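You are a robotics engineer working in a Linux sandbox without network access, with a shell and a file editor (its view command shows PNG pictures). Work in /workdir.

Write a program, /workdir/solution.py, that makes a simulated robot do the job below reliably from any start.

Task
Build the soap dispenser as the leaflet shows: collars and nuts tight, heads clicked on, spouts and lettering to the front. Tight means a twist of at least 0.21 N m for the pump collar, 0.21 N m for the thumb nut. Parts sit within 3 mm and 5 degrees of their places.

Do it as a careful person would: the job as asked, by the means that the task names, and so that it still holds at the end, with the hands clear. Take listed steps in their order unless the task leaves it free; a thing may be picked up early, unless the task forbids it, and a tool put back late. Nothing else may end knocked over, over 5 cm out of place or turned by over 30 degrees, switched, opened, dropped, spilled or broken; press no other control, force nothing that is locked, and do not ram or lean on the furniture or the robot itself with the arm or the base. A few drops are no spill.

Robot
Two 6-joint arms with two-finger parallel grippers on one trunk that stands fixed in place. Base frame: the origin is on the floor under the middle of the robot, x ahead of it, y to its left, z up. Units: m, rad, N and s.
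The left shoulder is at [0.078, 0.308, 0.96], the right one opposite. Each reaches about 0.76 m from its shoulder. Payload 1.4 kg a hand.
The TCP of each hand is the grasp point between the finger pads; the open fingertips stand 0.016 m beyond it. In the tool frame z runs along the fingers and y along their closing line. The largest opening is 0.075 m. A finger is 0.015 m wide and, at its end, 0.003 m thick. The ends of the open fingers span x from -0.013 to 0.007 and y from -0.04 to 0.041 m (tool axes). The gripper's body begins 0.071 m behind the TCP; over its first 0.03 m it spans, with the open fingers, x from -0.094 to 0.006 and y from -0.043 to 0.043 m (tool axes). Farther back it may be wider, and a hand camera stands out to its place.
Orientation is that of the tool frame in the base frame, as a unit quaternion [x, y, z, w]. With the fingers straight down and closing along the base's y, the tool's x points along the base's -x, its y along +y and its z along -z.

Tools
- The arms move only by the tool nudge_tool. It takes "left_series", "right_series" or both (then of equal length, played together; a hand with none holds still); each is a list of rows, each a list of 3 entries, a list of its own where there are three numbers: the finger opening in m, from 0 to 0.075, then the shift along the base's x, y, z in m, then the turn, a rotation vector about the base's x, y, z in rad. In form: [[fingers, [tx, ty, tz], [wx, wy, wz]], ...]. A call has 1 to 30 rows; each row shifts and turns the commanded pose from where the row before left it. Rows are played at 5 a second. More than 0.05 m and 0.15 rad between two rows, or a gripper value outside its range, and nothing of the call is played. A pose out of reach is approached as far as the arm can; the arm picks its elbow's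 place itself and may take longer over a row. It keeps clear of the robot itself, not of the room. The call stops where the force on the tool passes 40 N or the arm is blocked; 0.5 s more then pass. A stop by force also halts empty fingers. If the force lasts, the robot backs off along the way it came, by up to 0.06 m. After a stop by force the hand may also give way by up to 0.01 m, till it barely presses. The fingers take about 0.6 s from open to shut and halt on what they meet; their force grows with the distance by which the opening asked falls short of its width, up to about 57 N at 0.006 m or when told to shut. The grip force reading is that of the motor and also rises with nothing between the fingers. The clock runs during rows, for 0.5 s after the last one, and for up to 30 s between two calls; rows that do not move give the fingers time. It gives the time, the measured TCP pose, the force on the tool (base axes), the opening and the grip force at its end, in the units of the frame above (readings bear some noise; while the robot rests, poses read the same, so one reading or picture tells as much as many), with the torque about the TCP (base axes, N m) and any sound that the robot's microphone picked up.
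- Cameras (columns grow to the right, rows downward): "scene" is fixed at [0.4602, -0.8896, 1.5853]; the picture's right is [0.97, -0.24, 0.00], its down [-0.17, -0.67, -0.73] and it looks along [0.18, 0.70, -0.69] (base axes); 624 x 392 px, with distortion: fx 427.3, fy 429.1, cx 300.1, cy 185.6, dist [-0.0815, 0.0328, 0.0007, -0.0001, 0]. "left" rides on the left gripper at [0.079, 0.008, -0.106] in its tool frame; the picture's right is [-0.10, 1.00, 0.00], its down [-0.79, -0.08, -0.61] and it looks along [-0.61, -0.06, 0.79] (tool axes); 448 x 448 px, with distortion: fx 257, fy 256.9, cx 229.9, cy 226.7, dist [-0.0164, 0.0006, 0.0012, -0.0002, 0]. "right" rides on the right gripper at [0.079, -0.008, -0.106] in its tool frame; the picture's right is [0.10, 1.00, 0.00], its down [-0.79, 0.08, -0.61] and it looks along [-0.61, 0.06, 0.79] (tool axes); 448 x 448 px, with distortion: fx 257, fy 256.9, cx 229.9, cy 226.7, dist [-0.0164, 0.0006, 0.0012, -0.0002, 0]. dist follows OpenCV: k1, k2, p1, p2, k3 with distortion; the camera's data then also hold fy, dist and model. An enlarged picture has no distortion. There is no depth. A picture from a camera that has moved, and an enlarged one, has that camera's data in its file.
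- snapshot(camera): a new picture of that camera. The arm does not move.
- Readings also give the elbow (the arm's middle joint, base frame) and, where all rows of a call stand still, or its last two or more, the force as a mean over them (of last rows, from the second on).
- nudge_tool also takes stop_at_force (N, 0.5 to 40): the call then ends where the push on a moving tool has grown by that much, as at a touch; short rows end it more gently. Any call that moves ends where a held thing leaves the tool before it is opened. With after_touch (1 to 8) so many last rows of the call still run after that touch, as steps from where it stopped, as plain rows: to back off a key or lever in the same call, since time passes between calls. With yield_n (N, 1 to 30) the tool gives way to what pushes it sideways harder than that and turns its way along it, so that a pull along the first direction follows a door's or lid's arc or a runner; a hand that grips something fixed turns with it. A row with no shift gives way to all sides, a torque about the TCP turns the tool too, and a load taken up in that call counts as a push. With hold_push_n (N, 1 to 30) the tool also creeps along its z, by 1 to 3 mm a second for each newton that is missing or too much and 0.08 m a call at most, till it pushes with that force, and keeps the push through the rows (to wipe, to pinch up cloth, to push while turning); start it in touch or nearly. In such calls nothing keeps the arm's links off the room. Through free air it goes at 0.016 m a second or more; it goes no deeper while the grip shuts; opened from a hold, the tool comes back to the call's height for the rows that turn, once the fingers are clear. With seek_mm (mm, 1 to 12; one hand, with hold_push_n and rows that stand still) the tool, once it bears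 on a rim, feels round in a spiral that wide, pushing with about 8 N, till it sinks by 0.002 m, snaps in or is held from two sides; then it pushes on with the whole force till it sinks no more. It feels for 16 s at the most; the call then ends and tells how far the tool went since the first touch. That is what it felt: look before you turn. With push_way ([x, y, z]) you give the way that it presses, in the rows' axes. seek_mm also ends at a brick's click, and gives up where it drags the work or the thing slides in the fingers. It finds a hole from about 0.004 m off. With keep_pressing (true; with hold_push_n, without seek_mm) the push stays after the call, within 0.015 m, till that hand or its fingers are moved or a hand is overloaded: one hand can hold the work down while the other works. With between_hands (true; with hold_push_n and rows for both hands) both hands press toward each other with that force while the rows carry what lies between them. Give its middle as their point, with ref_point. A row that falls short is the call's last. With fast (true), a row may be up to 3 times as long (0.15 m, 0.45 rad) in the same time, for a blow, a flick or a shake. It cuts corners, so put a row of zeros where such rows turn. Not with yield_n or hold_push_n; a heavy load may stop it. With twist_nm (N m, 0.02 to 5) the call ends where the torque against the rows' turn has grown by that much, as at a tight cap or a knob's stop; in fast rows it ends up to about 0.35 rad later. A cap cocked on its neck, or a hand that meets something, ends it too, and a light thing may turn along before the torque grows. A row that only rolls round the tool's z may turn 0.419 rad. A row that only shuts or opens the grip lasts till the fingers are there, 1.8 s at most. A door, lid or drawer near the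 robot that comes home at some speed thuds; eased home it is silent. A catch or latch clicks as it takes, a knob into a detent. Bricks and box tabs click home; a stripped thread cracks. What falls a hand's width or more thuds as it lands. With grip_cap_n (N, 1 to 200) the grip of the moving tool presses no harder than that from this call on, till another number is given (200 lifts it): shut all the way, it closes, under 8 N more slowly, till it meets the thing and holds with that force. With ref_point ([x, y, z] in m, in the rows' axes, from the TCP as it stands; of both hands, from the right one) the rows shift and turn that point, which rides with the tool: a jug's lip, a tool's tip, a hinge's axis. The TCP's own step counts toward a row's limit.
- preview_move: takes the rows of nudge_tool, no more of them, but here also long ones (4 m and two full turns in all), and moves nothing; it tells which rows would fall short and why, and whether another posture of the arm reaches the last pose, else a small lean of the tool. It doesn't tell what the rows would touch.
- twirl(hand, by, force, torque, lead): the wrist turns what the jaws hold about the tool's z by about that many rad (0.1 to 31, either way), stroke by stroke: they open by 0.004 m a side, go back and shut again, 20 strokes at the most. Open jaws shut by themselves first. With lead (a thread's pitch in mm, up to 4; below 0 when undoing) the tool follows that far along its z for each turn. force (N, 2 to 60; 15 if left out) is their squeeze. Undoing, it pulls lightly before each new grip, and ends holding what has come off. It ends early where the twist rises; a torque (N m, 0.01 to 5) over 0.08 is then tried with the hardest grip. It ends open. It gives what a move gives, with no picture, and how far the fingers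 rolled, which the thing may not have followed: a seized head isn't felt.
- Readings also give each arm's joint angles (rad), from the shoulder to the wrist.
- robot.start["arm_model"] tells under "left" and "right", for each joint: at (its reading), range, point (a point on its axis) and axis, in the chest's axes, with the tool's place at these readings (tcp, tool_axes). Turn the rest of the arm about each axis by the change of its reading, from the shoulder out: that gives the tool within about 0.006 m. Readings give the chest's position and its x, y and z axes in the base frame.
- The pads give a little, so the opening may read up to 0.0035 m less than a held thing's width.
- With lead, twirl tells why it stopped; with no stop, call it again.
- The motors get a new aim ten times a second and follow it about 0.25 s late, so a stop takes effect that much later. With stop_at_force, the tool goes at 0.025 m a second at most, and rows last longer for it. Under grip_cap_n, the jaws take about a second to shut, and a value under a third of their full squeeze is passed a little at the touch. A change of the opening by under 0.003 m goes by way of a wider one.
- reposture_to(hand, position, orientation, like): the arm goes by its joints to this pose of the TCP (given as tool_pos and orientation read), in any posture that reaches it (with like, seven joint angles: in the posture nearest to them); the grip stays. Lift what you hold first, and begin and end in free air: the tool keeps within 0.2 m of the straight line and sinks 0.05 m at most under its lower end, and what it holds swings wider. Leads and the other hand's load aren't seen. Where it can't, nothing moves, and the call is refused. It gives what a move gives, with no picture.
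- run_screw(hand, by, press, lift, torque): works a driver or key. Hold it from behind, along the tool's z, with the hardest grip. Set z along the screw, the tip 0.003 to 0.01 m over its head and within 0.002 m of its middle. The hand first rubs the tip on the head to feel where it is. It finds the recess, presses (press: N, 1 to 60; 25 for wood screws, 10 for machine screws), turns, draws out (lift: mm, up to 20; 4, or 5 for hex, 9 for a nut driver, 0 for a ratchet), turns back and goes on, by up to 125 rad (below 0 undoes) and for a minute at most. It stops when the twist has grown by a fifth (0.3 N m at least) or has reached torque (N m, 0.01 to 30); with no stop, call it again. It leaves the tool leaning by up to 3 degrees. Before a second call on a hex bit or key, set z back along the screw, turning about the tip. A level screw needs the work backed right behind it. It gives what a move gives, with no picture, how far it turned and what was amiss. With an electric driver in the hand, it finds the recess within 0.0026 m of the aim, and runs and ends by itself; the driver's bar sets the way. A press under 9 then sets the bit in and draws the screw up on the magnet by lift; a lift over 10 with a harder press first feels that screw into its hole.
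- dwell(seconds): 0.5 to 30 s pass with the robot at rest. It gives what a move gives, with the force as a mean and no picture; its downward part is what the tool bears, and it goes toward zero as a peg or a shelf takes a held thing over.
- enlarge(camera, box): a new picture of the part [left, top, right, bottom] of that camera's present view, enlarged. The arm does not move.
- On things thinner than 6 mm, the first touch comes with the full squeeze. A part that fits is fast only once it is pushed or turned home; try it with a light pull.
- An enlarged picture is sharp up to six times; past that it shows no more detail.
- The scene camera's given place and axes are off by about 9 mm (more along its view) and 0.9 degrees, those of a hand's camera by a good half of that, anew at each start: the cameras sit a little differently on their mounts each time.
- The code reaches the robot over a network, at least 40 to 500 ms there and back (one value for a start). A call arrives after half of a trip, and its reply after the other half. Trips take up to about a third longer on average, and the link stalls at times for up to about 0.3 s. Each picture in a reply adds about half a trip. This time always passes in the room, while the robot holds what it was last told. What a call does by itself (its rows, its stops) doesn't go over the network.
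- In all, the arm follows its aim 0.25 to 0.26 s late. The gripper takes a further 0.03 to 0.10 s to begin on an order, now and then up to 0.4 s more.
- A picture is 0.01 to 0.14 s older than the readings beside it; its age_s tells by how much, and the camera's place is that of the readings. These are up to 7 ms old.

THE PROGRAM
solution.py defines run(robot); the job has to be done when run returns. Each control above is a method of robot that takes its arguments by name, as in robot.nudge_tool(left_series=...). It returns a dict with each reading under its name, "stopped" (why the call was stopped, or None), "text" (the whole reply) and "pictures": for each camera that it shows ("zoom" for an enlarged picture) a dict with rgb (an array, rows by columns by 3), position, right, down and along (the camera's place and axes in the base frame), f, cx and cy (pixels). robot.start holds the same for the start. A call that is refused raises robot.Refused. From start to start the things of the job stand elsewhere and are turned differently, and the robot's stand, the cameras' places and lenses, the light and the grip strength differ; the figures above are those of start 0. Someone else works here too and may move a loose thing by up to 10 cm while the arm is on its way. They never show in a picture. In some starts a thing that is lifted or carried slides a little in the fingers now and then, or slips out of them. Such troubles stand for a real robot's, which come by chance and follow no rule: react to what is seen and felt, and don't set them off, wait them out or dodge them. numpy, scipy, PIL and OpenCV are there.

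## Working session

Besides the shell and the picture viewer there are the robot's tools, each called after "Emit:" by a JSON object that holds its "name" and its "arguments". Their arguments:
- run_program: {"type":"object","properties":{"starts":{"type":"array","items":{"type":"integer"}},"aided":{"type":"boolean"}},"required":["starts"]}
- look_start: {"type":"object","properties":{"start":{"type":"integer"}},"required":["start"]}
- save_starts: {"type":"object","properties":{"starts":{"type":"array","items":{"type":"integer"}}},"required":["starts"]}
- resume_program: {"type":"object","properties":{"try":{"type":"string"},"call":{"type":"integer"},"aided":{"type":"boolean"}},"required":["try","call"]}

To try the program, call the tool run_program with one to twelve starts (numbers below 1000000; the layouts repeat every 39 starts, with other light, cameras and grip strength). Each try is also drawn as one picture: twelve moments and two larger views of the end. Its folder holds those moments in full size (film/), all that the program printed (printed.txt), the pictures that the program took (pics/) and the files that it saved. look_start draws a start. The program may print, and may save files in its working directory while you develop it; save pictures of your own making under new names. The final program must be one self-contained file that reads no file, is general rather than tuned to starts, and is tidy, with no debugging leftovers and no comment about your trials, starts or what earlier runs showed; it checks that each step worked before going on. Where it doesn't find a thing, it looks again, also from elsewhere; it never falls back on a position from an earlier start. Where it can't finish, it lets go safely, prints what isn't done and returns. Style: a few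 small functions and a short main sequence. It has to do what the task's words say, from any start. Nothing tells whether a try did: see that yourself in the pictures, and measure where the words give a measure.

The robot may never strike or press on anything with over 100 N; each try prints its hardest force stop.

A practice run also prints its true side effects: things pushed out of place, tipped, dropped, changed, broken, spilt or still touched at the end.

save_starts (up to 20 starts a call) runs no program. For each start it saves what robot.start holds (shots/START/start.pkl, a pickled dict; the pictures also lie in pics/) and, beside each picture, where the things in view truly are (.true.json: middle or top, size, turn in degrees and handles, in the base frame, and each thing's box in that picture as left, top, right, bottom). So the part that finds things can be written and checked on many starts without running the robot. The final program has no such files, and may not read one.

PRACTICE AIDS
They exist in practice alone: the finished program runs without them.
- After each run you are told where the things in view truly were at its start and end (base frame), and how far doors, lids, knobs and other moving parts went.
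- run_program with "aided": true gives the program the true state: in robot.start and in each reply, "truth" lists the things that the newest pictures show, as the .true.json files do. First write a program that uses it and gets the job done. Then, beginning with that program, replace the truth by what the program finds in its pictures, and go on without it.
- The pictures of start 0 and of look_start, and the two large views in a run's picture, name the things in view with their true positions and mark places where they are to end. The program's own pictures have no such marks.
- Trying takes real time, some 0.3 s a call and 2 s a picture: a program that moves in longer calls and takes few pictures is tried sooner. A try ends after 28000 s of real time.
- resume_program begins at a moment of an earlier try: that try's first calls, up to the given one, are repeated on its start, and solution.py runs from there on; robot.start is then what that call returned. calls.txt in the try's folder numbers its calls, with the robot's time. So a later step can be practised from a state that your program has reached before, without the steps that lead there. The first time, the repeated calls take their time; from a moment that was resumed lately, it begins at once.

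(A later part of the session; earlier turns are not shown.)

Emit:
{"name": "run_program", "arguments": {"starts": [0]}}

```text
start 0: the program ran to its end; ended at 51 s after 50 calls; force stops 0; side effects: none; picture: runs/003_start0/film.png
truly, at the start (base frame, m): dispenser bracket middle [0.604, -0.101, 0.818], turned -94.0 degrees; shampoo refill middle [0.426, -0.025, 0.812], turned 60.0 degrees; pump insert middle [0.645, -0.323, 0.831], turned -90.0 degrees; conditioner refill middle [0.645, 0.27, 0.82], turned -176.0 degrees; pump insert middle [0.645, -0.385, 0.831], turned -90.0 degrees; body wash plate middle [0.568, 0.332, 0.773], turned -94.0 degrees; body wash refill middle [0.754, 0.148, 0.771], turned -128.0 degrees; pump insert middle [0.645, -0.447, 0.831], turned -90.0 degrees; lock bar middle [0.487, 0.247, 0.77], turned -94.0 degrees; pump collar middle [0.578, -0.315, 0.766], turned -90.0 degrees; pump head middle [0.507, -0.315, 0.768], turned -90.0 degrees; pump collar middle [0.578, -0.385, 0.766], turned -90.0 degrees; pump head middle [0.507, -0.385, 0.768], turned -90.0 degrees; pump collar middle [0.578, -0.455, 0.766], turned -90.0 degrees; pump head middle [0.507, -0.455, 0.768], turned -90.0 degrees; thumb nut middle [0.445, -0.35, 0.765], turned -90.0 degrees
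truly, at the end (base frame, m): dispenser bracket middle [0.604, -0.101, 0.818], turned -94.0 degrees; shampoo plate middle [0.562, 0.242, 0.773], turned -94.0 degrees; shampoo refill middle [0.426, -0.025, 0.812], turned 60.0 degrees; pump insert middle [0.645, -0.323, 0.831], turned -90.0 degrees; conditioner plate middle [0.556, 0.152, 0.773], turned -94.0 degrees; conditioner refill middle [0.645, 0.27, 0.82], turned -176.0 degrees; pump insert middle [0.645, -0.385, 0.831], turned -90.0 degrees; body wash plate middle [0.568, 0.332, 0.773], turned -94.0 degrees; body wash refill middle [0.754, 0.148, 0.771], turned -128.0 degrees; pump insert middle [0.645, -0.447, 0.831], turned -90.0 degrees; lock bar middle [0.487, 0.247, 0.77], turned -94.0 degrees; pump collar middle [0.578, -0.315, 0.766], turned -90.0 degrees; pump head middle [0.507, -0.315, 0.768], turned -90.0 degrees; pump collar middle [0.578, -0.385, 0.766], turned -90.0 degrees; pump head middle [0.507, -0.385, 0.768], turned -90.0 degrees; pump collar middle [0.578, -0.455, 0.766], turned -90.0 degrees
0, 0] [ 410.2 -398.6  950.9] [-8.1, 1.6, -2.2] 9.5
[0.001, 0, 0] [ 410.4 -398.2  950.8] [-7.0, 0.9, -1.7] 10.6
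[0.001, 0, 0] [ 411.6 -397.9  950.7] [-9.6, 1.2, -2.3] 11.6
[0.001, 0, 0] [ 411.9 -397.6  950.7] [-8.4, 1.4, -1.6] 12.6
[0.001, 0, 0] [ 413.3 -397.9  950.6] [-8.1, 0.8, -2.9] 13.6
[0.001, 0, 0] [ 414.4 -398.1  949.2] [-8.8, 1.3, -2.1] 14.7
[0, 0.001, 0] [ 414.5 -398.   949.1] [-9.4, 1.2, -2.7] 15.7
[0, 0.001, 0] [ 414.6 -397.6  949.2] [-6.9, 0.8, -2.9] 16.7
[0, 0.001, 0] [ 414.9 -397.1  949.1] [-6.3, 1.1, -2.6] 17.7
[0, 0.001, 0] [ 414.8 -396.3  949.1] [-5.0, 0.1, -1.6] 18.8
[0, 0.001, 0] [ 415.3 -394.9  949.2] [-5.0, 0.6, -0.6] 19.8
[0, 0.001, 0] [ 415.7 -393.9  949. ] [-2.2, -0.7, -0.1] 20.8
[0, 0, 0.001] [ 415.8 -393.7  949.1] [-4.8, -1.0, -0.5] 21.8
[0, 0, 0.001] [ 415.7 -393.6  949.1] [-3.5, 0.3, 0.5] 22.9
[0, 0, 0.001] [ 415.7 -393.6  949.1] [-4.3, 0.2, -0.5] 23.9
[0, 0, 0.001] [ 415.7 -393.6  949.1] [-3.8, -0.6, -1.1] 24.9
[0, 0, 0.001] [ 415.4 -393.4  949.3] [-4.6, 0.7, -1.8] 25.9
[0, 0, 0.001] [ 415.1 -393.4  949.4] [-0.9, 0.4, -0.3] 27.0
[-0.001, 0, 0] [ 415.2 -393.3  949.4] [0.8, -1.1, 0.7] 28.1
[-0.001, 0, 0] [ 415.1 -393.2  949.4] [2.1, -2.3, 0.7] 29.1
[-0.001, 0, 0] [ 415.  -393.1  949.3] [5.7, -1.7, 2.1] 30.1
[-0.001, 0, 0] [ 414.9 -393.1  949.3] [4.8, -1.7, 1.5] 31.1
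[-0.001, 0, 0] [ 413.5 -392.8  948.5] [5.8, -1.3, 1.7] 32.1
[-0.001, 0, 0] [ 413.  -393.   948.3] [5.8, -2.7, 1.9] 33.1
[0, -0.001, 0] [ 413.1 -392.8  948.1] [6.8, -0.8, 3.1] 34.2
[0, -0.001, 0] [ 412.9 -393.3  948.2] [5.1, -1.8, 1.6] 35.2
[0, -0.001, 0] [ 412.8 -393.3  948.3] [4.3, -1.0, 1.1] 36.2
[0, -0.001, 0] [ 412.6 -393.8  947.9] [4.1, -1.4, 0.9] 37.2
[0, -0.001, 0] [ 412.4 -394.3  948. ] [4.6, -0.8, 1.2] 38.2
[0, -0.001, 0] [ 412.4 -394.6  948.1] [3.9, 0.3, 1.6] 39.3
[0, 0, -0.001] [ 412.3 -395.1  948.1] [1.9, 1.2, 0.2] 40.3
[0, 0, -0.001] [ 412. -395.  948.] [3.5, 0.0, 0.6] 41.3
[0, 0, -0.001] [ 411.9 -395.1  948. ] [2.2, 0.1, 0.4] 42.3
[0, 0, -0.001] [ 411.5 -395.3  947.3] [5.2, -1.0, 2.1] 43.3
[0, 0, -0.001] [ 411.4 -395.4  947.2] [4.4, -0.4, 1.1] 44.4
[0, 0, -0.001] [ 410.4 -395.4  946.1] [5.7, -1.3, 1.7] 45.4
32.70188665390015
taken dict_keys(['stopped', 'text', 'taken', 'pictures'])
left t 49.2 err mm [-29.1  37.4   7.6] deg [ 0.4069 -3.3478 -0.611 ] F [-7.5, 0.6, -2.7] None
right hand would fall short: row 1 (row 1: joint 4 at its end (1 is at the shoulder); short by 0.389 m and 0.0 rad; no clear posture reaches the last pose from here)
40.16051983833313
```

```bash
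cd /workdir; ls runs/003*/ runs/003*/pics; cat runs/003*/printed.txt
```

```text
runs/003_start0/:
calls.txt
film
film.png
log.pkl
pics
printed.txt
solution.py

runs/003_start0/pics:
000_left.json
000_left.png
000_right.json
000_right.png
000_scene.json
000_scene.png
051_right.json
051_right.png
052_right.json
052_right.png
053_zoom.json
053_zoom.png
056_left.json
056_left.png
057_zoom.json
057_zoom.png
right t 2.3 err mm [-33.8 -18.9   1.3] deg [ 0.5366 -3.0045  0.8735] F [-7.0, 1.8, -2.5] None
time: 2.3
left_tool_pos: [0.2866, 0.4232, 0.9973]
left_orientation: [-0.007, 1.0, 0.003, -0.01]
left_force: [0.7, 0.3, -0.6]
left_ft_torque: [0.01, 0.0, 0.02]
left_gripper_width: 0.0747
left_gripper_force: 0.0
left_joint angles: [-0.421, 0.113, 0.0, 1.642, 1.403, 1.585, -0.407]
left_elbow: [0.1059, 0.3192, 1.2199]
right_tool_pos: [0.4062, -0.4039, 0.9513]
right_orientation: [-0.008, 0.998, 0.004, -0.061]
right_force: [-7.0, 1.8, -2.5]
right_ft_torque: [0.02, -0.06, 0.04]
right_gripper_width: 0.0752
right_gripper_force: 0.2
right_joint angles: [-0.25, 0.653, 0.0, 1.1, 1.51, 1.593, -0.265]
right_elbow: [0.2318, -0.3463, 1.1699]
right hand out of reach, approached as far as the arm can: row 8 (row 8: joint 4 at its end (1 is at the shoulder); short by 0.01 m and 0.017 rad)
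right joints allow a turn about the tool's z of: [2.269, -1.745]
chest position: [-0.0, 0.0, 0.9601]
chest axes: [[1.0, 0.0001, 0.0], [-0.0001, 1.0, 0.0], [0.0, 0.0, 1.0]] dict_keys(['stopped', 'text', 'time', 'left_tool_pos', 'left_orientation', 'left_force', 'left_ft_torque', 'left_gripper_width', 'left_gripper_force', 'left_joint angles', 'left_elbow', 'right_tool_pos', 'right_orientation', 'right_force', 'right_ft_torque', 'right_gripper_width', 'right_gripper_force', 'right_joint angles', 'right_elbow', 'right hand out of reach, approached as far as the arm can', "right joints allow a turn about the tool's z of", 'chest position', 'chest axes', 'pictures']) dict_keys([]) 1.7654883861541748
right t 3.4 err mm [-34.3 -18.2   3. ] deg [ 0.4866 -2.7758  0.3025] F [-7.1, 1.5, -3.2] None
right t 4.4 err mm [-31.6 -15.2   1.2] deg [ 0.4766 -2.5471  0.1884] F [-8.3, 1.8, -3.5] None
right t 5.4 err mm [-30.3 -13.7   0.8] deg [ 0.3624 -2.5471  0.1983] F [-9.8, 0.6, -2.3] None
4.01941180229187
[ 0.41   -0.3987  0.9509] 6.4
[ 0.4101 -0.3986  0.9509] 7.5
[ 0.4102 -0.3986  0.9509] 8.5
[0.001, 0, 0] [ 410.2 -398.6  950.9] [-8.1, 1.6, -2.2] 9.5
[0.001, 0, 0] [ 410.4 -398.2  950.8] [-7.0, 0.9, -1.7] 10.6
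[0.001, 0, 0] [ 411.6 -397.9  950.7] [-9.6, 1.2, -2.3] 11.6
[0.001, 0, 0] [ 411.9 -397.6  950.7] [-8.4, 1.4, -1.6] 12.6
[0.001, 0, 0] [ 413.3 -397.9  950.6] [-8.1, 0.8, -2.9] 13.6
[0.001, 0, 0] [ 414.4 -398.1  949.2] [-8.8, 1.3, -2.1] 14.7
[0, 0.001, 0] [ 414.5 -398.   949.1] [-9.4, 1.2, -2.7] 15.7
[0, 0.001, 0] [ 414.6 -397.6  949.2] [-6.9, 0.8, -2.9] 16.7
[0, 0.001, 0] [ 414.9 -397.1  949.1] [-6.3, 1.1, -2.6] 17.7
[0, 0.001, 0] [ 414.8 -396.3  949.1] [-5.0, 0.1, -1.6] 18.8
[0, 0.001, 0] [ 415.3 -394.9  949.2] [-5.0, 0.6, -0.6] 19.8
[0, 0.001, 0] [ 415.7 -393.9  949. ] [-2.2, -0.7, -0.1] 20.8
[0, 0, 0.001] [ 415.8 -393.7  949.1] [-4.8, -1.0, -0.5] 21.8
[0, 0, 0.001] [ 415.7 -393.6  949.1] [-3.5, 0.3, 0.5] 22.9
[0, 0, 0.001] [ 415.7 -393.6  949.1] [-4.3, 0.2, -0.5] 23.9
[0, 0, 0.001] [ 415.7 -393.6  949.1] [-3.8, -0.6, -1.1] 24.9
[0, 0, 0.001] [ 415.4 -393.4  949.3] [-4.6, 0.7, -1.8] 25.9
[0, 0, 0.001] [ 415.1 -393.4  949.4] [-0.9, 0.4, -0.3] 27.0
[-0.001, 0, 0] [ 415.2 -393.3  949.4] [0.8, -1.1, 0.7] 28.1
[-0.001, 0, 0] [ 415.1 -393.2  949.4] [2.1, -2.3, 0.7] 29.1
[-0.001, 0, 0] [ 415.  -393.1  949.3] [5.7, -1.7, 2.1] 30.1
[-0.001, 0, 0] [ 414.9 -393.1  949.3] [4.8, -1.7, 1.5] 31.1
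[-0.001, 0, 0] [ 413.5 -392.8  948.5] [5.8, -1.3, 1.7] 32.1
[-0.001, 0, 0] [ 413.  -393.   948.3] [5.8, -2.7, 1.9] 33.1
[0, -0.001, 0] [ 413.1 -392.8  948.1] [6.8, -0.8, 3.1] 34.2
[0, -0.001, 0] [ 412.9 -393.3  948.2] [5.1, -1.8, 1.6] 35.2
[0, -0.001, 0] [ 412.8 -393.3  948.3] [4.3, -1.0, 1.1] 36.2
[0, -0.001, 0] [ 412.6 -393.8  947.9] [4.1, -1.4, 0.9] 37.2
[0, -0.001, 0] [ 412.4 -394.3  948. ] [4.6, -0.8, 1.2] 38.2
[0, -0.001, 0] [ 412.4 -394.6  948.1] [3.9, 0.3, 1.6] 39.3
[0, 0, -0.001] [ 412.3 -395.1  948.1] [1.9, 1.2, 0.2] 40.3
[0, 0, -0.001] [ 412. -395.  948.] [3.5, 0.0, 0.6] 41.3
[0, 0, -0.001] [ 411.9 -395.1  948. ] [2.2, 0.1, 0.4] 42.3
[0, 0, -0.001] [ 411.5 -395.3  947.3] [5.2, -1.0, 2.1] 43.3
[0, 0, -0.001] [ 411.4 -395.4  947.2] [4.4, -0.4, 1.1] 44.4
[0, 0, -0.001] [ 410.4 -395.4  946.1] [5.7, -1.3, 1.7] 45.4
32.70188665390015
taken dict_keys(['stopped', 'text', 'taken', 'pictures'])
left t 49.2 err mm [-29.1  37.4   7.6] deg [ 0.4069 -3.3478 -0.611 ] F [-7.5, 0.6, -2.7] None
right hand would fall short: row 1 (row 1: joint 4 at its end (1 is at the shoulder); short by 0.389 m and 0.0 rad; no clear posture reaches the last pose from here)
40.16051983833313
```

```bash
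cd /workdir; cat > dev/mont.py <<'E'
import sys,cv2,numpy as np
# mont.py out cols gain files...
out,cols,gain=sys.argv[1],int(sys.argv[2]),float(sys.argv[3])
ims=[cv2.imread(f) for f in sys.argv[4:]]
h=max(i.shape[0] for i in ims);w=max(i.shape[1] for i in ims)
T=[]
for i,f in zip(ims,sys.argv[4:]):
    c=np.zeros((h,w,3),np.uint8);c[:i.shape[0],:i.shape[1]]=np.clip(i*gain,0,255)
    cv2.putText(c,f.split('/')[-1][:-4],(3,12),0,.4,(0,255,255),1);T.append(c)
while len(T)%cols:T.append(T[0]*0)
cv2.imwrite(out,np.vstack([np.hstack(T[k:k+cols]) for k in range(0,len(T),cols)]))
E
P=runs/003_start0/pics; python3 dev/mont.py dev/v.png 2 1.3 $P/052_right.png $P/053_zoom.png $P/056_left.png $P/057_zoom.png; cat $P/053_zoom.json
```

```text
{"position": [0.3465, -0.4035, 1.063], "right": [-0.0944, 0.9954, 0.0198], "down": [0.8656, 0.0721, 0.4956], "along": [0.4919, 0.064, -0.8683], "f": 763.5, "cx": 238.5, "cy": 319.0, "age_s": 0.031}
```

View /workdir/dev/v.png

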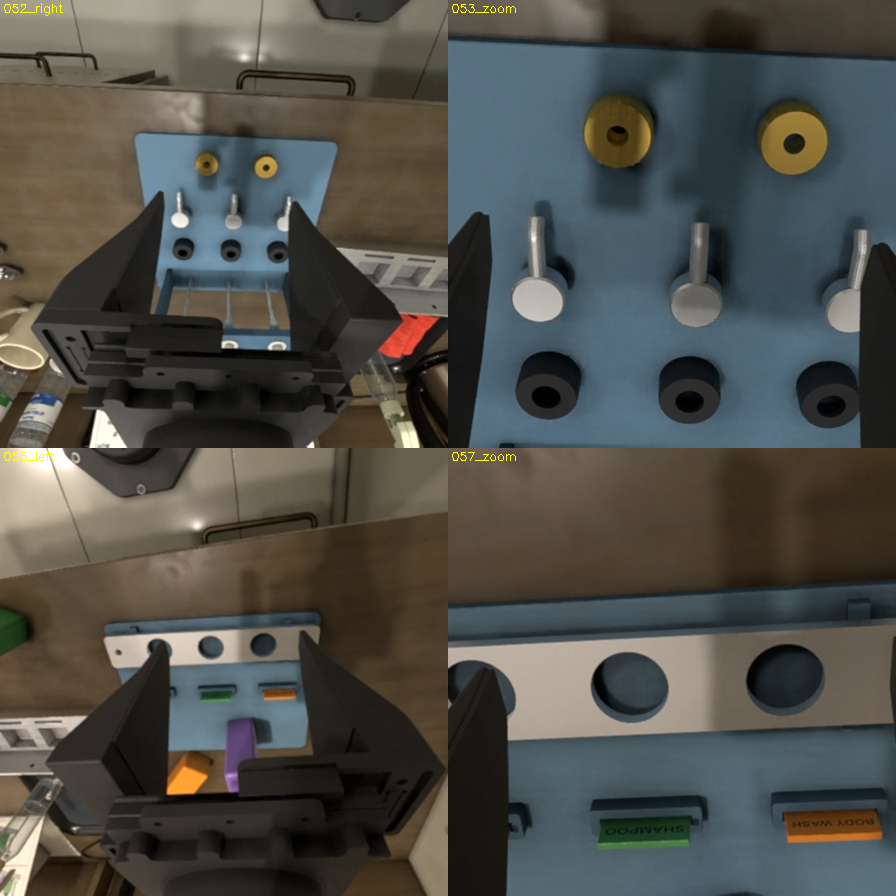

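```bash
cd /workdir; cat > dev/kin.py <<'E'
import numpy as np, cv2, pickle, time
from scipy.spatial.transform import Rotation as Rot
np.set_printoptions(precision=4,suppress=True,linewidth=200)
UPPER, FORE, DROP, WRIST, CRANK, FINGER, SHOULDER = .264, .245, .06, .074, .044, .1663, .02
def rot(axis,a):
    c,s=np.cos(a),np.sin(a); T=np.eye(4); i,j=(axis+1)%3,(axis+2)%3
    T[i,i]=T[j,j]=c; T[i,j]=-s; T[j,i]=s; return T
def tr(*p):
    T=np.eye(4); T[:3,3]=p[0] if len(p)==1 else p; return T
def pose(p,yaw=0,pitch=0):
    return tr(p)@rot(2,np.radians(yaw))@rot(1,np.pi-np.radians(pitch))
def side(h): return 1 if h=='left' else -1
def fk(h,q):
    return (tr(.06,.3*side(h),.96)@rot(2,q[0])@tr(SHOULDER,0,0)@rot(1,q[1])@tr(0,0,UPPER)@rot(1,q[2])@tr(FORE,0,DROP)@rot(1,q[3])
      @tr(0,0,-WRIST)@rot(0,q[4])@rot(2,q[5])@tr(-CRANK,0,-FINGER)@rot(1,np.pi))
def own(h,j):
    s=side(h); return np.array([-s*j[0],j[1],j[3]-np.pi/2,j[4]-np.pi/2,s*(j[5]-np.pi/2),s*j[6]])
def limits(h):
    a=own(h,[-2.58309,-1.53589,0,.03491,-1.53589,.03491,-2.05949]); b=own(h,[3.01942,2.05949,0,3.05433,1.53589,3.10669,2.05949])
    return np.minimum(a,b),np.maximum(a,b)
def ik(h,T):
    w=(T@[-CRANK,0,-FINGER,1])[:3]-[.06,.3*side(h),.96]
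    a=np.arctan2(w[1],w[0])
    M=(rot(2,-a)@T@rot(1,np.pi))[:3,:3]
    th=np.arctan2(M[0,2],M[2,2]); q4=-np.arcsin(M[1,2]); q5=np.arctan2(M[1,0],M[1,1])
    r=np.hypot(w[0],w[1])-SHOULDER+WRIST*np.sin(th); z=w[2]+WRIST*np.cos(th)
    L=np.hypot(FORE,DROP); c=(r*r+z*z-UPPER**2-L*L)/(2*UPPER*L)
    if abs(c)>1: return None
    e=np.arccos(c); q1=np.arctan2(r,z)-np.arctan2(L*np.sin(e),UPPER+L*c); q2=e-np.arctan2(FORE,DROP)
    return np.array([a,q1,q2,th-q1-q2,q4,q5])
def margin(h,T):
    q=ik(h,T)
    if q is None: return -1
    lo,hi=limits(h); lo[2]=-np.arctan2(FORE,DROP)
    return min((q-lo).min(),(hi-q).min())
def mat(p,quat):
    T=tr(p); T[:3,:3]=Rot.from_quat(quat).as_matrix(); return T
class X:
    def __init__(s,robot):
        s.r=robot; s.last=robot.start; s.log=[]; s.g={'left':.075,'right':.075}
        s.cmd={h:s.pose(h) for h in s.g}
    def pose(s,h): return mat(s.last[h+'_tool_pos'],s.last[h+'_orientation'])
    def q(s,h): return own(h,s.last[h+'_joint angles'])
    def call(s,name,**k):
        r=getattr(s.r,name)(**k); s.last={**s.last,**r}
        for key in r:
            if 'reach' in key: print(key,r[key])
        if r['stopped']: print('STOP',r['stopped'])
        return r
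    def play(s,h,Ts,**k):
        rows=[]
        for T in Ts:
            rows.append([s.g[h],list(T[:3,3]-s.cmd[h][:3,3]),list(Rot.from_matrix(T[:3,:3]@s.cmd[h][:3,:3].T).as_rotvec())]); s.cmd[h]=T
        for i in range(0,len(rows),30): r=s.call('nudge_tool',**{h+'_series':rows[i:i+30]},**k)
        return r
    def goq(s,h,q,n=1,hold=0,**k):
        q0=ik(h,s.cmd[h])
        while True:
            Ts=[fk(h,q0+(q-q0)*i/n) for i in range(n+1)]
            if all(np.linalg.norm(a[:3,3]-b[:3,3])<.045 and Rot.from_matrix(a[:3,:3]@b[:3,:3].T).magnitude()<.14 for a,b in zip(Ts,Ts[1:])): break
            n+=1
        return s.play(h,Ts[1:]+Ts[-1:]*hold,**k)
    def go(s,h,T,**k):
        assert margin(h,T)>0,(h,T,ik(h,T))
        return s.goq(h,ik(h,T),**k)
    def pic(s,cam,box=None,tag=''):
        r=s.r.snapshot(camera=cam) if box is None else s.r.enlarge(camera=cam,box=[float(b) for b in box])
        p=r['pictures'][cam if box is None else 'zoom']
        s.log.append(dict(cam=cam,box=box,pic=p,tag=tag,read={k:v for k,v in s.last.items() if k not in('pictures','text')}))
        return p
    def save(s,name='log.pkl'): pickle.dump(s.log,open(name,'wb'))
E
cat > dev/t.py <<'E'
from kin import *
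for s in range(4):
    st=pickle.load(open(f'shots/{s}/start.pkl','rb'))
    for h in('left','right'):
        T=mat(st[h+'_tool_pos'],st[h+'_orientation']);q=own(h,st['arm_model'][h]['at'])
        print((fk(h,q)-T)[:3,3]*1000,ik(h,T)-q, np.abs(ik(h,fk(h,q))-q).max())
print('max r by z,pitch,yaw')
for yaw in (0,45,90):
  for z in(.77,.8,.85,.9,.95,1.0,1.05):
    print(yaw,z,[round(max([r for r in np.arange(.2,.8,.005) if margin('left',pose([.06+r,.3,z],yaw,p))>.06] or [0]),3).__float__() for p in (-30,0,15,25,35,45,60,75)])
E
python3 dev/t.py
cat > dev/e2.py <<'E'
def run(robot):
    x=X(robot); t=time.time(); rng=np.random.default_rng(0); D=[]
    h='right'
    for base in (pose([.36,-.35,.98],0,20),pose([.5,-.25,.98],0,45)):
        q0=ik(h,base); x.goq(h,q0)
        for i in range(8):
            q=q0+rng.choice([-1,1],6)*rng.uniform(.02,.05,6)
            qa=x.q(h); r=x.goq(h,q,n=3,hold=1)
            D.append((q,qa,x.q(h),x.pose(h),r[h+'_force'],r[h+'_ft_torque']))
    pickle.dump(D,open('fr.pkl','wb'))
    print('real',time.time()-t,r['time'],time.time())
E
cat dev/kin.py dev/e2.py > solution.py
```

```text
[ 0.1214  0.1023 -0.1844] [-0.0002 -0.0006 -0.0001  0.0007 -0.0001 -0.0004] 2.220446049250313e-16
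[-0.0643  0.1244 -0.0768] [ 0.0003 -0.0009  0.0005 -0.0013 -0.001  -0.0014] 8.881784197001252e-16
[-0.0683  0.2352  0.0343] [-0.0005  0.0014 -0.002   0.0008  0.0003 -0.0006] 1.9984014443252818e-15
[ 0.3622 -0.015   0.0138] [-0.0009 -0.      0.0002  0.001   0.0001  0.0015] 2.636779683484747e-16
[-0.0004 -0.0198  0.083 ] [ 0.     -0.0006  0.0011 -0.0011 -0.0001 -0.0011] 1.3322676295501878e-15
[ 0.0722 -0.0362  0.0745] [-0.0001 -0.0005  0.0008 -0.0005 -0.      0.0003] 3.3306690738754696e-16
[0.1006 0.0683 0.125 ] [-0.001  -0.001   0.0017 -0.0012  0.0015  0.0004] 1.3322676295501878e-15
[ 0.1736  0.2449 -0.0024] [-0.0017 -0.0003  0.0001 -0.0002  0.0012  0.0018] 2.220446049250313e-16
max r by z,pitch,yaw
0 0.77 [0.34, 0.485, 0.55, 0.595, 0.635, 0.67, 0.72, 0.745]
0 0.8 [0.33, 0.485, 0.545, 0.59, 0.63, 0.67, 0.72, 0.75]
0 0.85 [0.295, 0.47, 0.535, 0.58, 0.625, 0.665, 0.715, 0.755]
0 0.9 [0.24, 0.445, 0.52, 0.565, 0.61, 0.655, 0.71, 0.75]
0 0.95 [0.0, 0.4, 0.495, 0.545, 0.59, 0.635, 0.7, 0.745]
0 1.0 [0.0, 0.325, 0.46, 0.515, 0.565, 0.615, 0.68, 0.735]
0 1.05 [0.0, 0.0, 0.39, 0.475, 0.53, 0.58, 0.655, 0.715]
45 0.77 [0.385, 0.5, 0.545, 0.575, 0.605, 0.63, 0.665, 0.69]
45 0.8 [0.375, 0.495, 0.54, 0.57, 0.6, 0.63, 0.665, 0.695]
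45 0.85 [0.345, 0.48, 0.53, 0.56, 0.59, 0.62, 0.665, 0.695]
45 0.9 [0.295, 0.455, 0.515, 0.545, 0.575, 0.61, 0.655, 0.695]
45 0.95 [0.0, 0.415, 0.485, 0.525, 0.555, 0.59, 0.64, 0.685]
45 1.0 [0.0, 0.335, 0.44, 0.49, 0.53, 0.565, 0.62, 0.67]
45 1.05 [0.0, 0.0, 0.345, 0.435, 0.49, 0.53, 0.595, 0.65]
90 0.77 [0.51, 0.53, 0.53, 0.53, 0.52, 0.51, 0.0, 0.0]
90 0.8 [0.51, 0.525, 0.525, 0.525, 0.515, 0.505, 0.0, 0.0]
90 0.85 [0.495, 0.51, 0.51, 0.51, 0.5, 0.485, 0.0, 0.0]
90 0.9 [0.47, 0.485, 0.485, 0.48, 0.47, 0.45, 0.0, 0.0]
90 0.95 [0.425, 0.445, 0.44, 0.43, 0.415, 0.375, 0.0, 0.0]
90 1.0 [0.325, 0.365, 0.355, 0.32, 0.0, 0.0, 0.0, 0.0]
90 1.05 [0.0, 0.0, 0.0, 0.0, 0.0, 0.0, 0.0, 0.0]
```

Emit:
{"name": "run_program", "arguments": {"starts": [2,12,18,4]}}

```text
start 2: the program ran to its end; ended at 26 s after 18 calls; force stops 0; side effects: none; picture: runs/004_start2/film.png
truly, at the start (base frame, m): dispenser bracket middle [0.416, -0.08, 0.818], turned -95.0 degrees; shampoo plate middle [0.378, 0.225, 0.773], turned -90.0 degrees; shampoo refill middle [0.568, 0.161, 0.771], turned -42.0 degrees; pump insert middle [0.495, -0.323, 0.831], turned -90.0 degrees; conditioner plate middle [0.378, 0.135, 0.773], turned -90.0 degrees; conditioner refill middle [0.495, 0.424, 0.812], turned -135.0 degrees; pump insert middle [0.495, -0.385, 0.831], turned -90.0 degrees; body wash plate middle [0.378, 0.315, 0.773], turned -90.0 degrees; body wash refill middle [0.326, 0.03, 0.812], turned 98.0 degrees; pump insert middle [0.495, -0.447, 0.831], turned -90.0 degrees; lock bar middle [0.303, 0.225, 0.77], turned -90.0 degrees; pump collar middle [0.428, -0.315, 0.766], turned -90.0 degrees; pump head middle [0.357, -0.315, 0.768], turned -90.0 degrees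; pump collar middle [0.428, -0.385, 0.766], turned -90.0 degrees; pump head middle [0.357, -0.385, 0.768], turned -90.0 degrees; pump collar middle [0.428, -0.455, 0.766], turned -90.0 degrees
truly, at the end (base frame, m): dispenser bracket middle [0.416, -0.08, 0.818], turned -95.0 degrees; shampoo plate middle [0.378, 0.225, 0.773], turned -90.0 degrees; shampoo refill middle [0.568, 0.161, 0.771], turned -42.0 degrees; pump insert middle [0.495, -0.323, 0.831], turned -90.0 degrees; conditioner plate middle [0.378, 0.135, 0.773], turned -90.0 degrees; conditioner refill middle [0.495, 0.424, 0.812], turned -135.0 degrees; pump insert middle [0.495, -0.385, 0.831], turned -90.0 degrees; body wash plate middle [0.378, 0.315, 0.773], turned -90.0 degrees; body wash refill middle [0.326, 0.03, 0.812], turned 98.0 degrees; pump insert middle [0.495, -0.447, 0.831], turned -90.0 degrees; lock bar middle [0.303, 0.225, 0.77], turned -90.0 degrees; pump collar middle [0.428, -0.315, 0.766], turned -90.0 degrees; pump head middle [0.357, -0.315, 0.768], turned -90.0 degrees; pump collar middle [0.428, -0.385, 0.766], turned -90.0 degrees; pump head middle [0.357, -0.385, 0.768], turned -90.0 degrees; pump collar middle [0.428, -0.455, 0.766], turned -90.0 degrees
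real 24.53065013885498 25.5 1797874219.6560376

start 12: the program ran to its end; ended at 28 s after 18 calls; force stops 0; side effects: none; picture: runs/004_start12/film.png
truly, at the start (base frame, m): dispenser bracket middle [0.444, -0.091, 0.818], turned -94.0 degrees; shampoo plate middle [0.378, 0.225, 0.773], turned -90.0 degrees; shampoo refill middle [0.588, 0.215, 0.774], turned -10.0 degrees; pump insert middle [0.495, -0.323, 0.831], turned -90.0 degrees; conditioner plate middle [0.378, 0.135, 0.773], turned -90.0 degrees; conditioner refill middle [0.587, 0.281, 0.771], turned -122.0 degrees; pump insert middle [0.495, -0.385, 0.831], turned -90.0 degrees; body wash plate middle [0.378, 0.315, 0.773], turned -90.0 degrees; body wash refill middle [0.279, -0.031, 0.812], turned 15.0 degrees; pump insert middle [0.495, -0.447, 0.831], turned -90.0 degrees; lock bar middle [0.303, 0.225, 0.77], turned -90.0 degrees; pump collar middle [0.428, -0.315, 0.766], turned -90.0 degrees; pump head middle [0.357, -0.315, 0.768], turned -90.0 degrees; pump collar middle [0.428, -0.385, 0.766], turned -90.0 degrees; pump head middle [0.357, -0.385, 0.768], turned -90.0 degrees; pump collar middle [0.428, -0.455, 0.766], turned -90.0 degrees
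truly, at the end (base frame, m): dispenser bracket middle [0.444, -0.091, 0.818], turned -94.0 degrees; shampoo plate middle [0.378, 0.225, 0.773], turned -90.0 degrees; shampoo refill middle [0.588, 0.215, 0.774], turned -10.0 degrees; pump insert middle [0.495, -0.323, 0.831], turned -90.0 degrees; conditioner plate middle [0.378, 0.135, 0.773], turned -90.0 degrees; conditioner refill middle [0.587, 0.281, 0.771], turned -122.0 degrees; pump insert middle [0.495, -0.385, 0.831], turned -90.0 degrees; body wash plate middle [0.378, 0.315, 0.773], turned -90.0 degrees; body wash refill middle [0.279, -0.031, 0.812], turned 15.0 degrees; pump insert middle [0.495, -0.447, 0.831], turned -90.0 degrees; lock bar middle [0.303, 0.225, 0.77], turned -90.0 degrees; pump collar middle [0.428, -0.315, 0.766], turned -90.0 degrees; pump head middle [0.357, -0.315, 0.768], turned -90.0 degrees; pump collar middle [0.428, -0.385, 0.766], turned -90.0 degrees; pump head middle [0.357, -0.385, 0.768], turned -90.0 degrees; pump collar middle [0.428, -0.455, 0.766], turned -90.0 degrees
real 25.550178289413452 28.2 1797874220.6416361

start 18: the program ran to its end; ended at 29 s after 18 calls; force stops 0; side effects: none; picture: runs/004_start18/film.png
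truly, at the start (base frame, m): dispenser bracket middle [0.414, -0.134, 0.818], turned -92.0 degrees; shampoo plate middle [0.378, 0.175, 0.773], turned -90.0 degrees; shampoo refill middle [0.502, 0.404, 0.812], turned -124.0 degrees; pump insert middle [0.495, -0.373, 0.831], turned -90.0 degrees; conditioner plate middle [0.378, 0.085, 0.773], turned -90.0 degrees; conditioner refill middle [0.583, 0.133, 0.812], turned -157.0 degrees; pump insert middle [0.495, -0.435, 0.831], turned -90.0 degrees; body wash plate middle [0.378, 0.265, 0.773], turned -90.0 degrees; body wash refill middle [0.278, -0.014, 0.812], turned 169.0 degrees; pump insert middle [0.495, -0.497, 0.831], turned -90.0 degrees; lock bar middle [0.303, 0.175, 0.77], turned -90.0 degrees; pump collar middle [0.428, -0.365, 0.766], turned -90.0 degrees; pump head middle [0.357, -0.365, 0.768], turned -90.0 degrees; pump collar middle [0.428, -0.435, 0.766], turned -90.0 degrees; pump head middle [0.357, -0.435, 0.768], turned -90.0 degrees; pump collar middle [0.428, -0.505, 0.766], turned -90.0 degrees
truly, at the end (base frame, m): dispenser bracket middle [0.414, -0.134, 0.818], turned -92.0 degrees; shampoo plate middle [0.378, 0.175, 0.773], turned -90.0 degrees; shampoo refill middle [0.502, 0.404, 0.812], turned -124.0 degrees; pump insert middle [0.495, -0.373, 0.831], turned -90.0 degrees; conditioner plate middle [0.378, 0.085, 0.773], turned -90.0 degrees; conditioner refill middle [0.583, 0.133, 0.812], turned -157.0 degrees; pump insert middle [0.495, -0.435, 0.831], turned -90.0 degrees; body wash plate middle [0.378, 0.265, 0.773], turned -90.0 degrees; body wash refill middle [0.278, -0.014, 0.812], turned 169.0 degrees; pump insert middle [0.495, -0.497, 0.831], turned -90.0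 degrees; lock bar middle [0.303, 0.175, 0.77], turned -90.0 degrees; pump collar middle [0.428, -0.365, 0.766], turned -90.0 degrees; pump head middle [0.357, -0.365, 0.768], turned -90.0 degrees; pump collar middle [0.428, -0.435, 0.766], turned -90.0 degrees; pump head middle [0.357, -0.435, 0.768], turned -90.0 degrees; pump collar middle [0.428, -0.505, 0.766], turned -90.0 degrees
real 26.828305959701538 29.2 1797874222.0124598

start 4: the program ran to its end; ended at 26 s after 18 calls; force stops 0; side effects: none; picture: runs/004_start4/film.png
truly, at the start (base frame, m): dispenser bracket middle [0.413, 0.017, 0.818], turned 80.0 degrees; shampoo plate middle [0.378, 0.325, 0.773], turned -90.0 degrees; shampoo refill middle [0.294, 0.134, 0.812], turned 28.0 degrees; pump insert middle [0.495, -0.223, 0.831], turned -90.0 degrees; conditioner plate middle [0.378, 0.235, 0.773], turned -90.0 degrees; conditioner refill middle [0.564, 0.261, 0.812], turned 61.0 degrees; pump insert middle [0.495, -0.285, 0.831], turned -90.0 degrees; body wash plate middle [0.378, 0.415, 0.773], turned -90.0 degrees; body wash refill middle [0.276, 0.528, 0.812], turned -97.0 degrees; pump insert middle [0.495, -0.347, 0.831], turned -90.0 degrees; lock bar middle [0.303, 0.325, 0.77], turned -90.0 degrees; pump collar middle [0.428, -0.215, 0.766], turned -90.0 degrees; pump head middle [0.357, -0.215, 0.768], turned -90.0 degrees; pump collar middle [0.428, -0.285, 0.766], turned -90.0 degrees; pump head middle [0.357, -0.285, 0.768], turned -90.0 degrees; pump collar middle [0.428, -0.355, 0.766], turned -90.0 degrees
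truly, at the end (base frame, m): dispenser bracket middle [0.413, 0.017, 0.818], turned 80.0 degrees; shampoo plate middle [0.378, 0.325, 0.773], turned -90.0 degrees; shampoo refill middle [0.294, 0.134, 0.812], turned 28.0 degrees; pump insert middle [0.495, -0.223, 0.831], turned -90.0 degrees; conditioner plate middle [0.378, 0.235, 0.773], turned -90.0 degrees; conditioner refill middle [0.564, 0.261, 0.812], turned 61.0 degrees; pump insert middle [0.495, -0.285, 0.831], turned -90.0 degrees; body wash plate middle [0.378, 0.415, 0.773], turned -90.0 degrees; body wash refill middle [0.276, 0.528, 0.812], turned -97.0 degrees; pump insert middle [0.495, -0.347, 0.831], turned -90.0 degrees; lock bar middle [0.303, 0.325, 0.77], turned -90.0 degrees; pump collar middle [0.428, -0.215, 0.766], turned -90.0 degrees; pump head middle [0.357, -0.215, 0.768], turned -90.0 degrees; pump collar middle [0.428, -0.285, 0.766], turned -90.0 degrees; pump head middle [0.357, -0.285, 0.768], turned -90.0 degrees; pump collar middle [0.428, -0.355, 0.766], turned -90.0 degrees
real 24.449674367904663 25.8 1797874219.2976944
```

```bash
cd /workdir; ls runs; cat > dev/t.py <<'E'
from kin import *
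import glob
for f in sorted(glob.glob('runs/*/fr.pkl')):
    D=pickle.load(open(f,'rb')); print(f)
    for k in (0,8):
        o=[]
        for j in range(6):
            A=np.array([[np.sign(d[2][j]-d[1][j]),1] for d in D[k:k+8] if abs(d[2][j]-d[1][j])>.008]);b=np.array([d[0][j]-d[2][j] for d in D[k:k+8] if abs(d[2][j]-d[1][j])>.008])
            c=np.linalg.lstsq(A,b,rcond=None)[0]; o.append('%5.1f%+6.1f(%.1f)'%(c[0]*1e3,c[1]*1e3,(A@c-b).std()*1e3))
        print('  '.join(o))
E
python3 dev/t.py
```

```text
002_start0
003_start0
004_start12
004_start18
004_start2
004_start4
runs/004_start12/fr.pkl
  6.9  +2.2(2.0)   14.2  -0.9(2.2)   18.4  -3.7(1.0)   17.6  +0.3(2.4)   14.9  +0.5(3.4)    9.0  -5.0(13.3)
  7.9  +1.0(1.2)   16.7  -0.5(4.9)   16.2 -10.5(5.1)    7.5  +5.1(18.5)   12.7  -2.6(2.0)   16.6  -0.9(2.9)
runs/004_start18/fr.pkl
  9.0  -0.8(0.8)   16.9  -3.2(1.4)   17.8  -4.3(3.8)   15.6  +0.3(2.2)   15.4  +1.3(1.9)   15.4  +2.8(1.5)
  5.8  -0.4(1.4)   19.9  -3.8(0.7)   15.1  -3.9(4.8)   12.0  +6.2(12.5)   15.5  +0.6(1.8)   13.6  +1.1(1.3)
runs/004_start2/fr.pkl
  5.6  +1.4(1.1)   16.3  -4.1(3.7)   17.4  +1.3(2.1)   15.5  -3.5(4.0)   16.1  +0.0(1.5)   12.4  -1.2(1.6)
  4.1  +0.3(1.7)   18.9  -3.8(2.4)   18.3  -6.1(5.2)   12.5  +5.7(14.4)   14.3  -1.5(3.3)   14.5  -1.8(2.0)
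runs/004_start4/fr.pkl
  8.6  +0.9(1.8)   15.0  +0.6(1.3)   18.1  -4.1(2.2)   14.7  +0.7(1.1)   14.4  -0.3(2.6)   11.4  +0.8(1.8)
  6.9  +0.5(1.1)   18.2  -0.0(0.8)   15.2 -11.9(2.1)   13.0  +9.2(16.8)   15.5  -1.7(1.0)   12.1  -0.4(2.6)
```

```bash
cd /workdir; cat > dev/t.py <<'E'
from kin import *
np.set_printoptions(precision=1)
for f in ['runs/004_start4/fr.pkl','runs/004_start2/fr.pkl']:
  D=pickle.load(open(f,'rb'))
  for q,qa,qb,T,F,M in D[4:]:
    print((qb-qa)*1e3,(q-qb)*1e3,(ik('right',T)-qb)*1e3,F,'%.2f'%q[2])
E
python3 dev/t.py
```

```text
[-50. -40.  38.   2. -40.   5.] [ -9.7 -14.8  14.8   8.8 -10.7   7.4] [-0.9 -1.1  1.6 -1.5  1.1  1.2] [4.2, 0.8, 2.2] 0.31
[  0.  49. -33. -41.  53.   0.] [ -1.5  18.3 -25.5 -15.2  12.7  -2.6] [-1.7  0.6 -0.6  0.7  0.7  2.5] [-4.8, 0.6, -3.4] 0.24
[ 57. -39.  26.  -7.  -2. -38.] [  7.9 -14.6  13.7 -13.2  -5.6  -9. ] [-0.4  1.3 -1.4  2.5  2.2  1.8] [4.8, -2.0, 1.7] 0.30
[-5. 46.  7.  2.  2. 47.] [-5.  14.6 16.1 -6.2  5.3 14.5] [-0.4 -1.3  1.9 -0.7  0.2 -1.4] [1.3, 1.2, 0.9] 0.31
[-23.  -2. -44. -23. -44. -54.] [ -7.3 -19.  -30.3  26.4 -15.8 -13.4] [-0.3  1.3 -3.1  2.4  1.2  0.2] [0.8, 0.8, -3.0] 0.21
[ 0.  0. -2.  7.  0. 63.] [ -6.9 -22.4 -19.8  18.9  -5.4   8.2] [-0.3 -0.1 -0.7  1.9 -0.5 -1.7] [0.4, 1.8, -3.3] 0.22
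[ 63.  52.  67.   0.  53. -70.] [  8.4  17.1   3.3  -4.6  14.2 -10.4] [ 0.9 -0.7 -0.6  0.9  0.5  0.6] [0.7, -1.0, 0.8] 0.31
[-77.   0. -47. -47. -51.  -5.] [ -4.6  15.4 -26.4 -18.2 -17.3  -6.6] [-0.9 -0.6  1.2 -1.8  2.9  2.1] [-5.6, -0.1, -2.1] 0.24
[ 54. -56.   5.  43.  -7.  73.] [  6.4 -17.9  17.   17.7 -12.4  16.2] [-0.  -0.5  1.5 -0.4  0.3 -0.4] [6.1, 0.2, 1.0] 0.28
[-38.   0. -28.   4.  38. -45.] [ -6.8  -9.3 -24.4   7.8  12.8 -13.9] [-0.3 -0.1  0.6 -1.3  1.4 -1.3] [-1.7, 1.1, -3.5] 0.21
[  0.  42.   0. -54. -33.  -6.] [ -5.1  19.2 -12.1 -19.4 -18.8  -9.3] [ 0.1  0.6 -0.2 -1.1 -1.1  2.7] [-4.3, 0.0, -0.8] 0.23
[-18. -31.   0.  36.  49.  33.] [ -7.3 -18.4 -12.   26.7  14.5  10.7] [ 0.3 -0.7  0.8  0.4  1.   2.4] [1.6, 1.5, -0.1] 0.23
[-59. -28.  42.   3. -36.   7.] [ -5.7 -21.8  15.8   7.8 -14.7   8.4] [-0.1  0.1 -0.4  0.8 -0.4 -0.9] [5.7, -1.6, 2.0] 0.31
[  2.  50. -39. -42.  47.  -2.] [  0.5  10.3 -18.5 -15.2  14.7   0.4] [-0.1  1.   0.2 -0.1 -0.5  0.4] [-4.4, 1.6, -2.3] 0.24
[ 59. -40.  28.  -7.  -2. -31.] [  7.9 -21.6  18.7 -13.2  -3.6 -13. ] [ 0.4  0.9  0.9  0.1  0.1 -0.2] [4.9, -2.5, 2.9] 0.30
[-7. 46.  9.  0.  4. 48.] [-3.   7.6 19.1 -4.2  5.3  9.5] [-1.   0.5 -1.4  1.4  1.6  2.3] [-0.7, 0.1, 2.0] 0.31
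[-23.  -2. -49. -14. -47. -56.] [ -2.3 -15.  -28.3  19.4 -17.8 -18.4] [ 0.5  0.2  1.1 -1.6 -1.5 -0.3] [-0.7, -0.1, -3.7] 0.21
[ 0.  0.  0.  5.  0. 56.] [ -1.9 -18.4 -19.8  13.9  -7.4  10.2] [ 1.1 -0.4  0.9 -0.5 -1.5 -0.8] [-1.2, 1.5, -3.9] 0.22
[ 72.  60.  61.  -2.  52. -65.] [  4.4  13.1   9.3  -7.6  13.2 -13.4] [-0.5  1.2 -2.8  4.7 -0.2 -1. ] [0.4, -0.8, 2.0] 0.31
[-83.   0. -52. -48. -50.  -3.] [ -2.6  11.4 -15.4 -20.2 -19.3 -11.6] [ 0.4 -0.4 -0.4  0.1 -0.2  0.6] [-4.2, 0.4, -0.3] 0.24
[ 58. -58.  18.  38. -11.  70.] [  4.4 -19.9  15.   20.7 -10.4  14.2] [-0.5 -0.8  1.4 -2.9  2.6  0.4] [6.1, 0.3, 1.9] 0.28
[-44.   0. -25.   2.  44. -44.] [ -2.8 -11.3 -29.4  12.8   8.8 -16.9] [ 0.5  1.3  0.1  0.   0.9 -0.6] [-0.9, 0.6, -2.9] 0.21
[  0.  42.   0. -49. -40.  -5.] [ -1.1  17.2 -17.1 -19.4 -15.8 -13.3] [ 0.9 -0.5  1.3 -2.   0.4 -0.1] [-5.1, -0.5, -1.1] 0.23
[-14. -26.  -2.  47.  50.  26.] [ -7.3 -25.4 -15.   15.7  16.5  13.7] [ 0.3  1.3  0.1  0.9 -1.3 -0.2] [-0.4, 0.9, -3.7] 0.23
```

```bash
cd /workdir; cat >> dev/kin.py <<'E'
def proj(p,P):
    d=np.atleast_2d(P)-p['position']; z=d@p['along']
    return np.c_[d@p['right']/z*p['f']+p['cx'],d@p['down']/z*p['f']+p['cy']]
def zoom(x,h,P,size,tag=''):
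    T=x.pose(h); c=(T@[.079,.008*side(h),-.106,1])[:3]; R=T[:3,:3]; s=side(h)
    p=dict(position=c,right=R@[-.097*s,.995,0],down=R@[-.787,-.077*s,-.612],along=R@[-.609,-.06*s,.791],f=257,cx=229.9,cy=226.7)
    u=proj(p,P)[0]; r=max(38,size/2*257/((np.array(P)-c)@p['along']))
    r=min(r,223);u=np.clip(u,r,447-r)
    return x.pic(h,[u[0]-r,u[1]-r,u[0]+r,u[1]+r],tag)
E
cat > dev/e3.py <<'E'
def run(robot):
    x=X(robot); R='right';L='left'
    x.go(L,pose([.30,.35,1.0],0,10))
    # gripper photos
    x.go(R,pose([.36,-.15,.97],0,0)); x.go(L,pose([.33,.12,1.05],-85,35))
    x.pic(L,None,'grip'); x.pic('scene',None)
    x.go(L,pose([.33,.02,1.08],-85,50)); 
    x.pic(L,None,'grip')
    x.go(L,pose([.33,.12,1.05],-85,35))
    x.go(R,pose([.36,-.15,.97],90,0)); x.pic(L,None,'grip')
    x.go(L,pose([.30,.35,1.0],0,10))
    B=np.array([.444,-.091,.78])
    for p,yaw,pit in (([.46,-.15,.96],20,10),([.49,-.12,.93],25,20),([.48,-.16,.93],60,20),([.5,-.1,.93],10,35)):
        x.go(R,pose(p,yaw,pit)); zoom(x,R,B,.33,'bracket'); zoom(x,R,B,.1,'bracket'); zoom(x,R,B+[0,-.125,.07],.1,'bracket')
    x.go(R,pose([.40,-.385,.95],0,20))
    for p,yaw,pit in (([.42,-.385,.93],0,10),([.43,-.385,.85],0,40),([.38,-.385,.82],0,35),([.44,-.385,.93],0,45)):
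        x.go(R,pose(p,yaw,pit)); x.pic(R,None,'mat')
        for P,s in (([.357,-.385,.768],.08),([.428,-.385,.766],.06),([.295,-.35,.765],.06),([.495,-.385,.875],.07),([.495,-.385,.82],.18)):
            u=zoom(x,R,P,s,'parts')
    x.go(R,pose([.3,-.45,1.],0,10))
    for p,yaw,pit in (([.39,.225,.93],0,5),([.40,.225,.84],0,30)):
        x.go(L,pose(p,yaw,pit)); x.pic(L,None,'lmat')
        for P,s in (([.378,.225,.773],.08),([.303,.225,.77],.3),([.303,.315,.77],.1)):
            zoom(x,L,P,s,'lparts')
    x.go(L,pose([.35,.2,.96],0,20))
    for p,yaw,pit in (([.32,0,.96],-50,20),([.32,-.04,.93],-50,45)):
        x.go(L,pose(p,yaw,pit)); zoom(x,L,[.279,-.031,.812],.16,'bottle'); zoom(x,L,[.279,-.031,.865],.06,'bottle')
    x.go(L,pose([.4,.2,.96],0,20))
    x.save()
    q0=ik(L,x.cmd[L]); D=[]
    for k in list(range(0,-14,-1))+list(range(-14,16)):
        q=q0+k*.002*np.array([1,1,1,1,1,1]); x.goq(L,q); D.append((q,x.q(L),x.pose(L)))
    pickle.dump(D,open('ramp.pkl','wb'))
E
cat dev/kin.py dev/e3.py > solution.py
```

```text
(no output)
```

Emit:
{"name": "run_program", "arguments": {"starts": [12]}}

```text
start 12: the program ran to its end; ended at 107 s after 119 calls; force stops 0; side effects: none; picture: runs/005_start12/film.png
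truly, at the start (base frame, m): dispenser bracket middle [0.444, -0.091, 0.818], turned -94.0 degrees; shampoo plate middle [0.378, 0.225, 0.773], turned -90.0 degrees; shampoo refill middle [0.588, 0.215, 0.774], turned -10.0 degrees; pump insert middle [0.495, -0.323, 0.831], turned -90.0 degrees; conditioner plate middle [0.378, 0.135, 0.773], turned -90.0 degrees; conditioner refill middle [0.587, 0.281, 0.771], turned -122.0 degrees; pump insert middle [0.495, -0.385, 0.831], turned -90.0 degrees; body wash plate middle [0.378, 0.315, 0.773], turned -90.0 degrees; body wash refill middle [0.279, -0.031, 0.812], turned 15.0 degrees; pump insert middle [0.495, -0.447, 0.831], turned -90.0 degrees; lock bar middle [0.303, 0.225, 0.77], turned -90.0 degrees; pump collar middle [0.428, -0.315, 0.766], turned -90.0 degrees; pump head middle [0.357, -0.315, 0.768], turned -90.0 degrees; pump collar middle [0.428, -0.385, 0.766], turned -90.0 degrees; pump head middle [0.357, -0.385, 0.768], turned -90.0 degrees; pump collar middle [0.428, -0.455, 0.766], turned -90.0 degrees
truly, at the end (base frame, m): dispenser bracket middle [0.444, -0.091, 0.818], turned -94.0 degrees; shampoo plate middle [0.378, 0.225, 0.773], turned -90.0 degrees; shampoo refill middle [0.588, 0.215, 0.774], turned -10.0 degrees; pump insert middle [0.495, -0.323, 0.831], turned -90.0 degrees; conditioner plate middle [0.378, 0.135, 0.773], turned -90.0 degrees; conditioner refill middle [0.587, 0.281, 0.771], turned -122.0 degrees; pump insert middle [0.495, -0.385, 0.831], turned -90.0 degrees; body wash plate middle [0.378, 0.315, 0.773], turned -90.0 degrees; body wash refill middle [0.279, -0.031, 0.812], turned 15.0 degrees; pump insert middle [0.495, -0.447, 0.831], turned -90.0 degrees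; lock bar middle [0.303, 0.225, 0.77], turned -90.0 degrees; pump collar middle [0.428, -0.315, 0.766], turned -90.0 degrees; pump head middle [0.357, -0.315, 0.768], turned -90.0 degrees; pump collar middle [0.428, -0.385, 0.766], turned -90.0 degrees; pump head middle [0.357, -0.385, 0.768], turned -90.0 degrees; pump collar middle [0.428, -0.455, 0.766], turned -90.0 degrees
```

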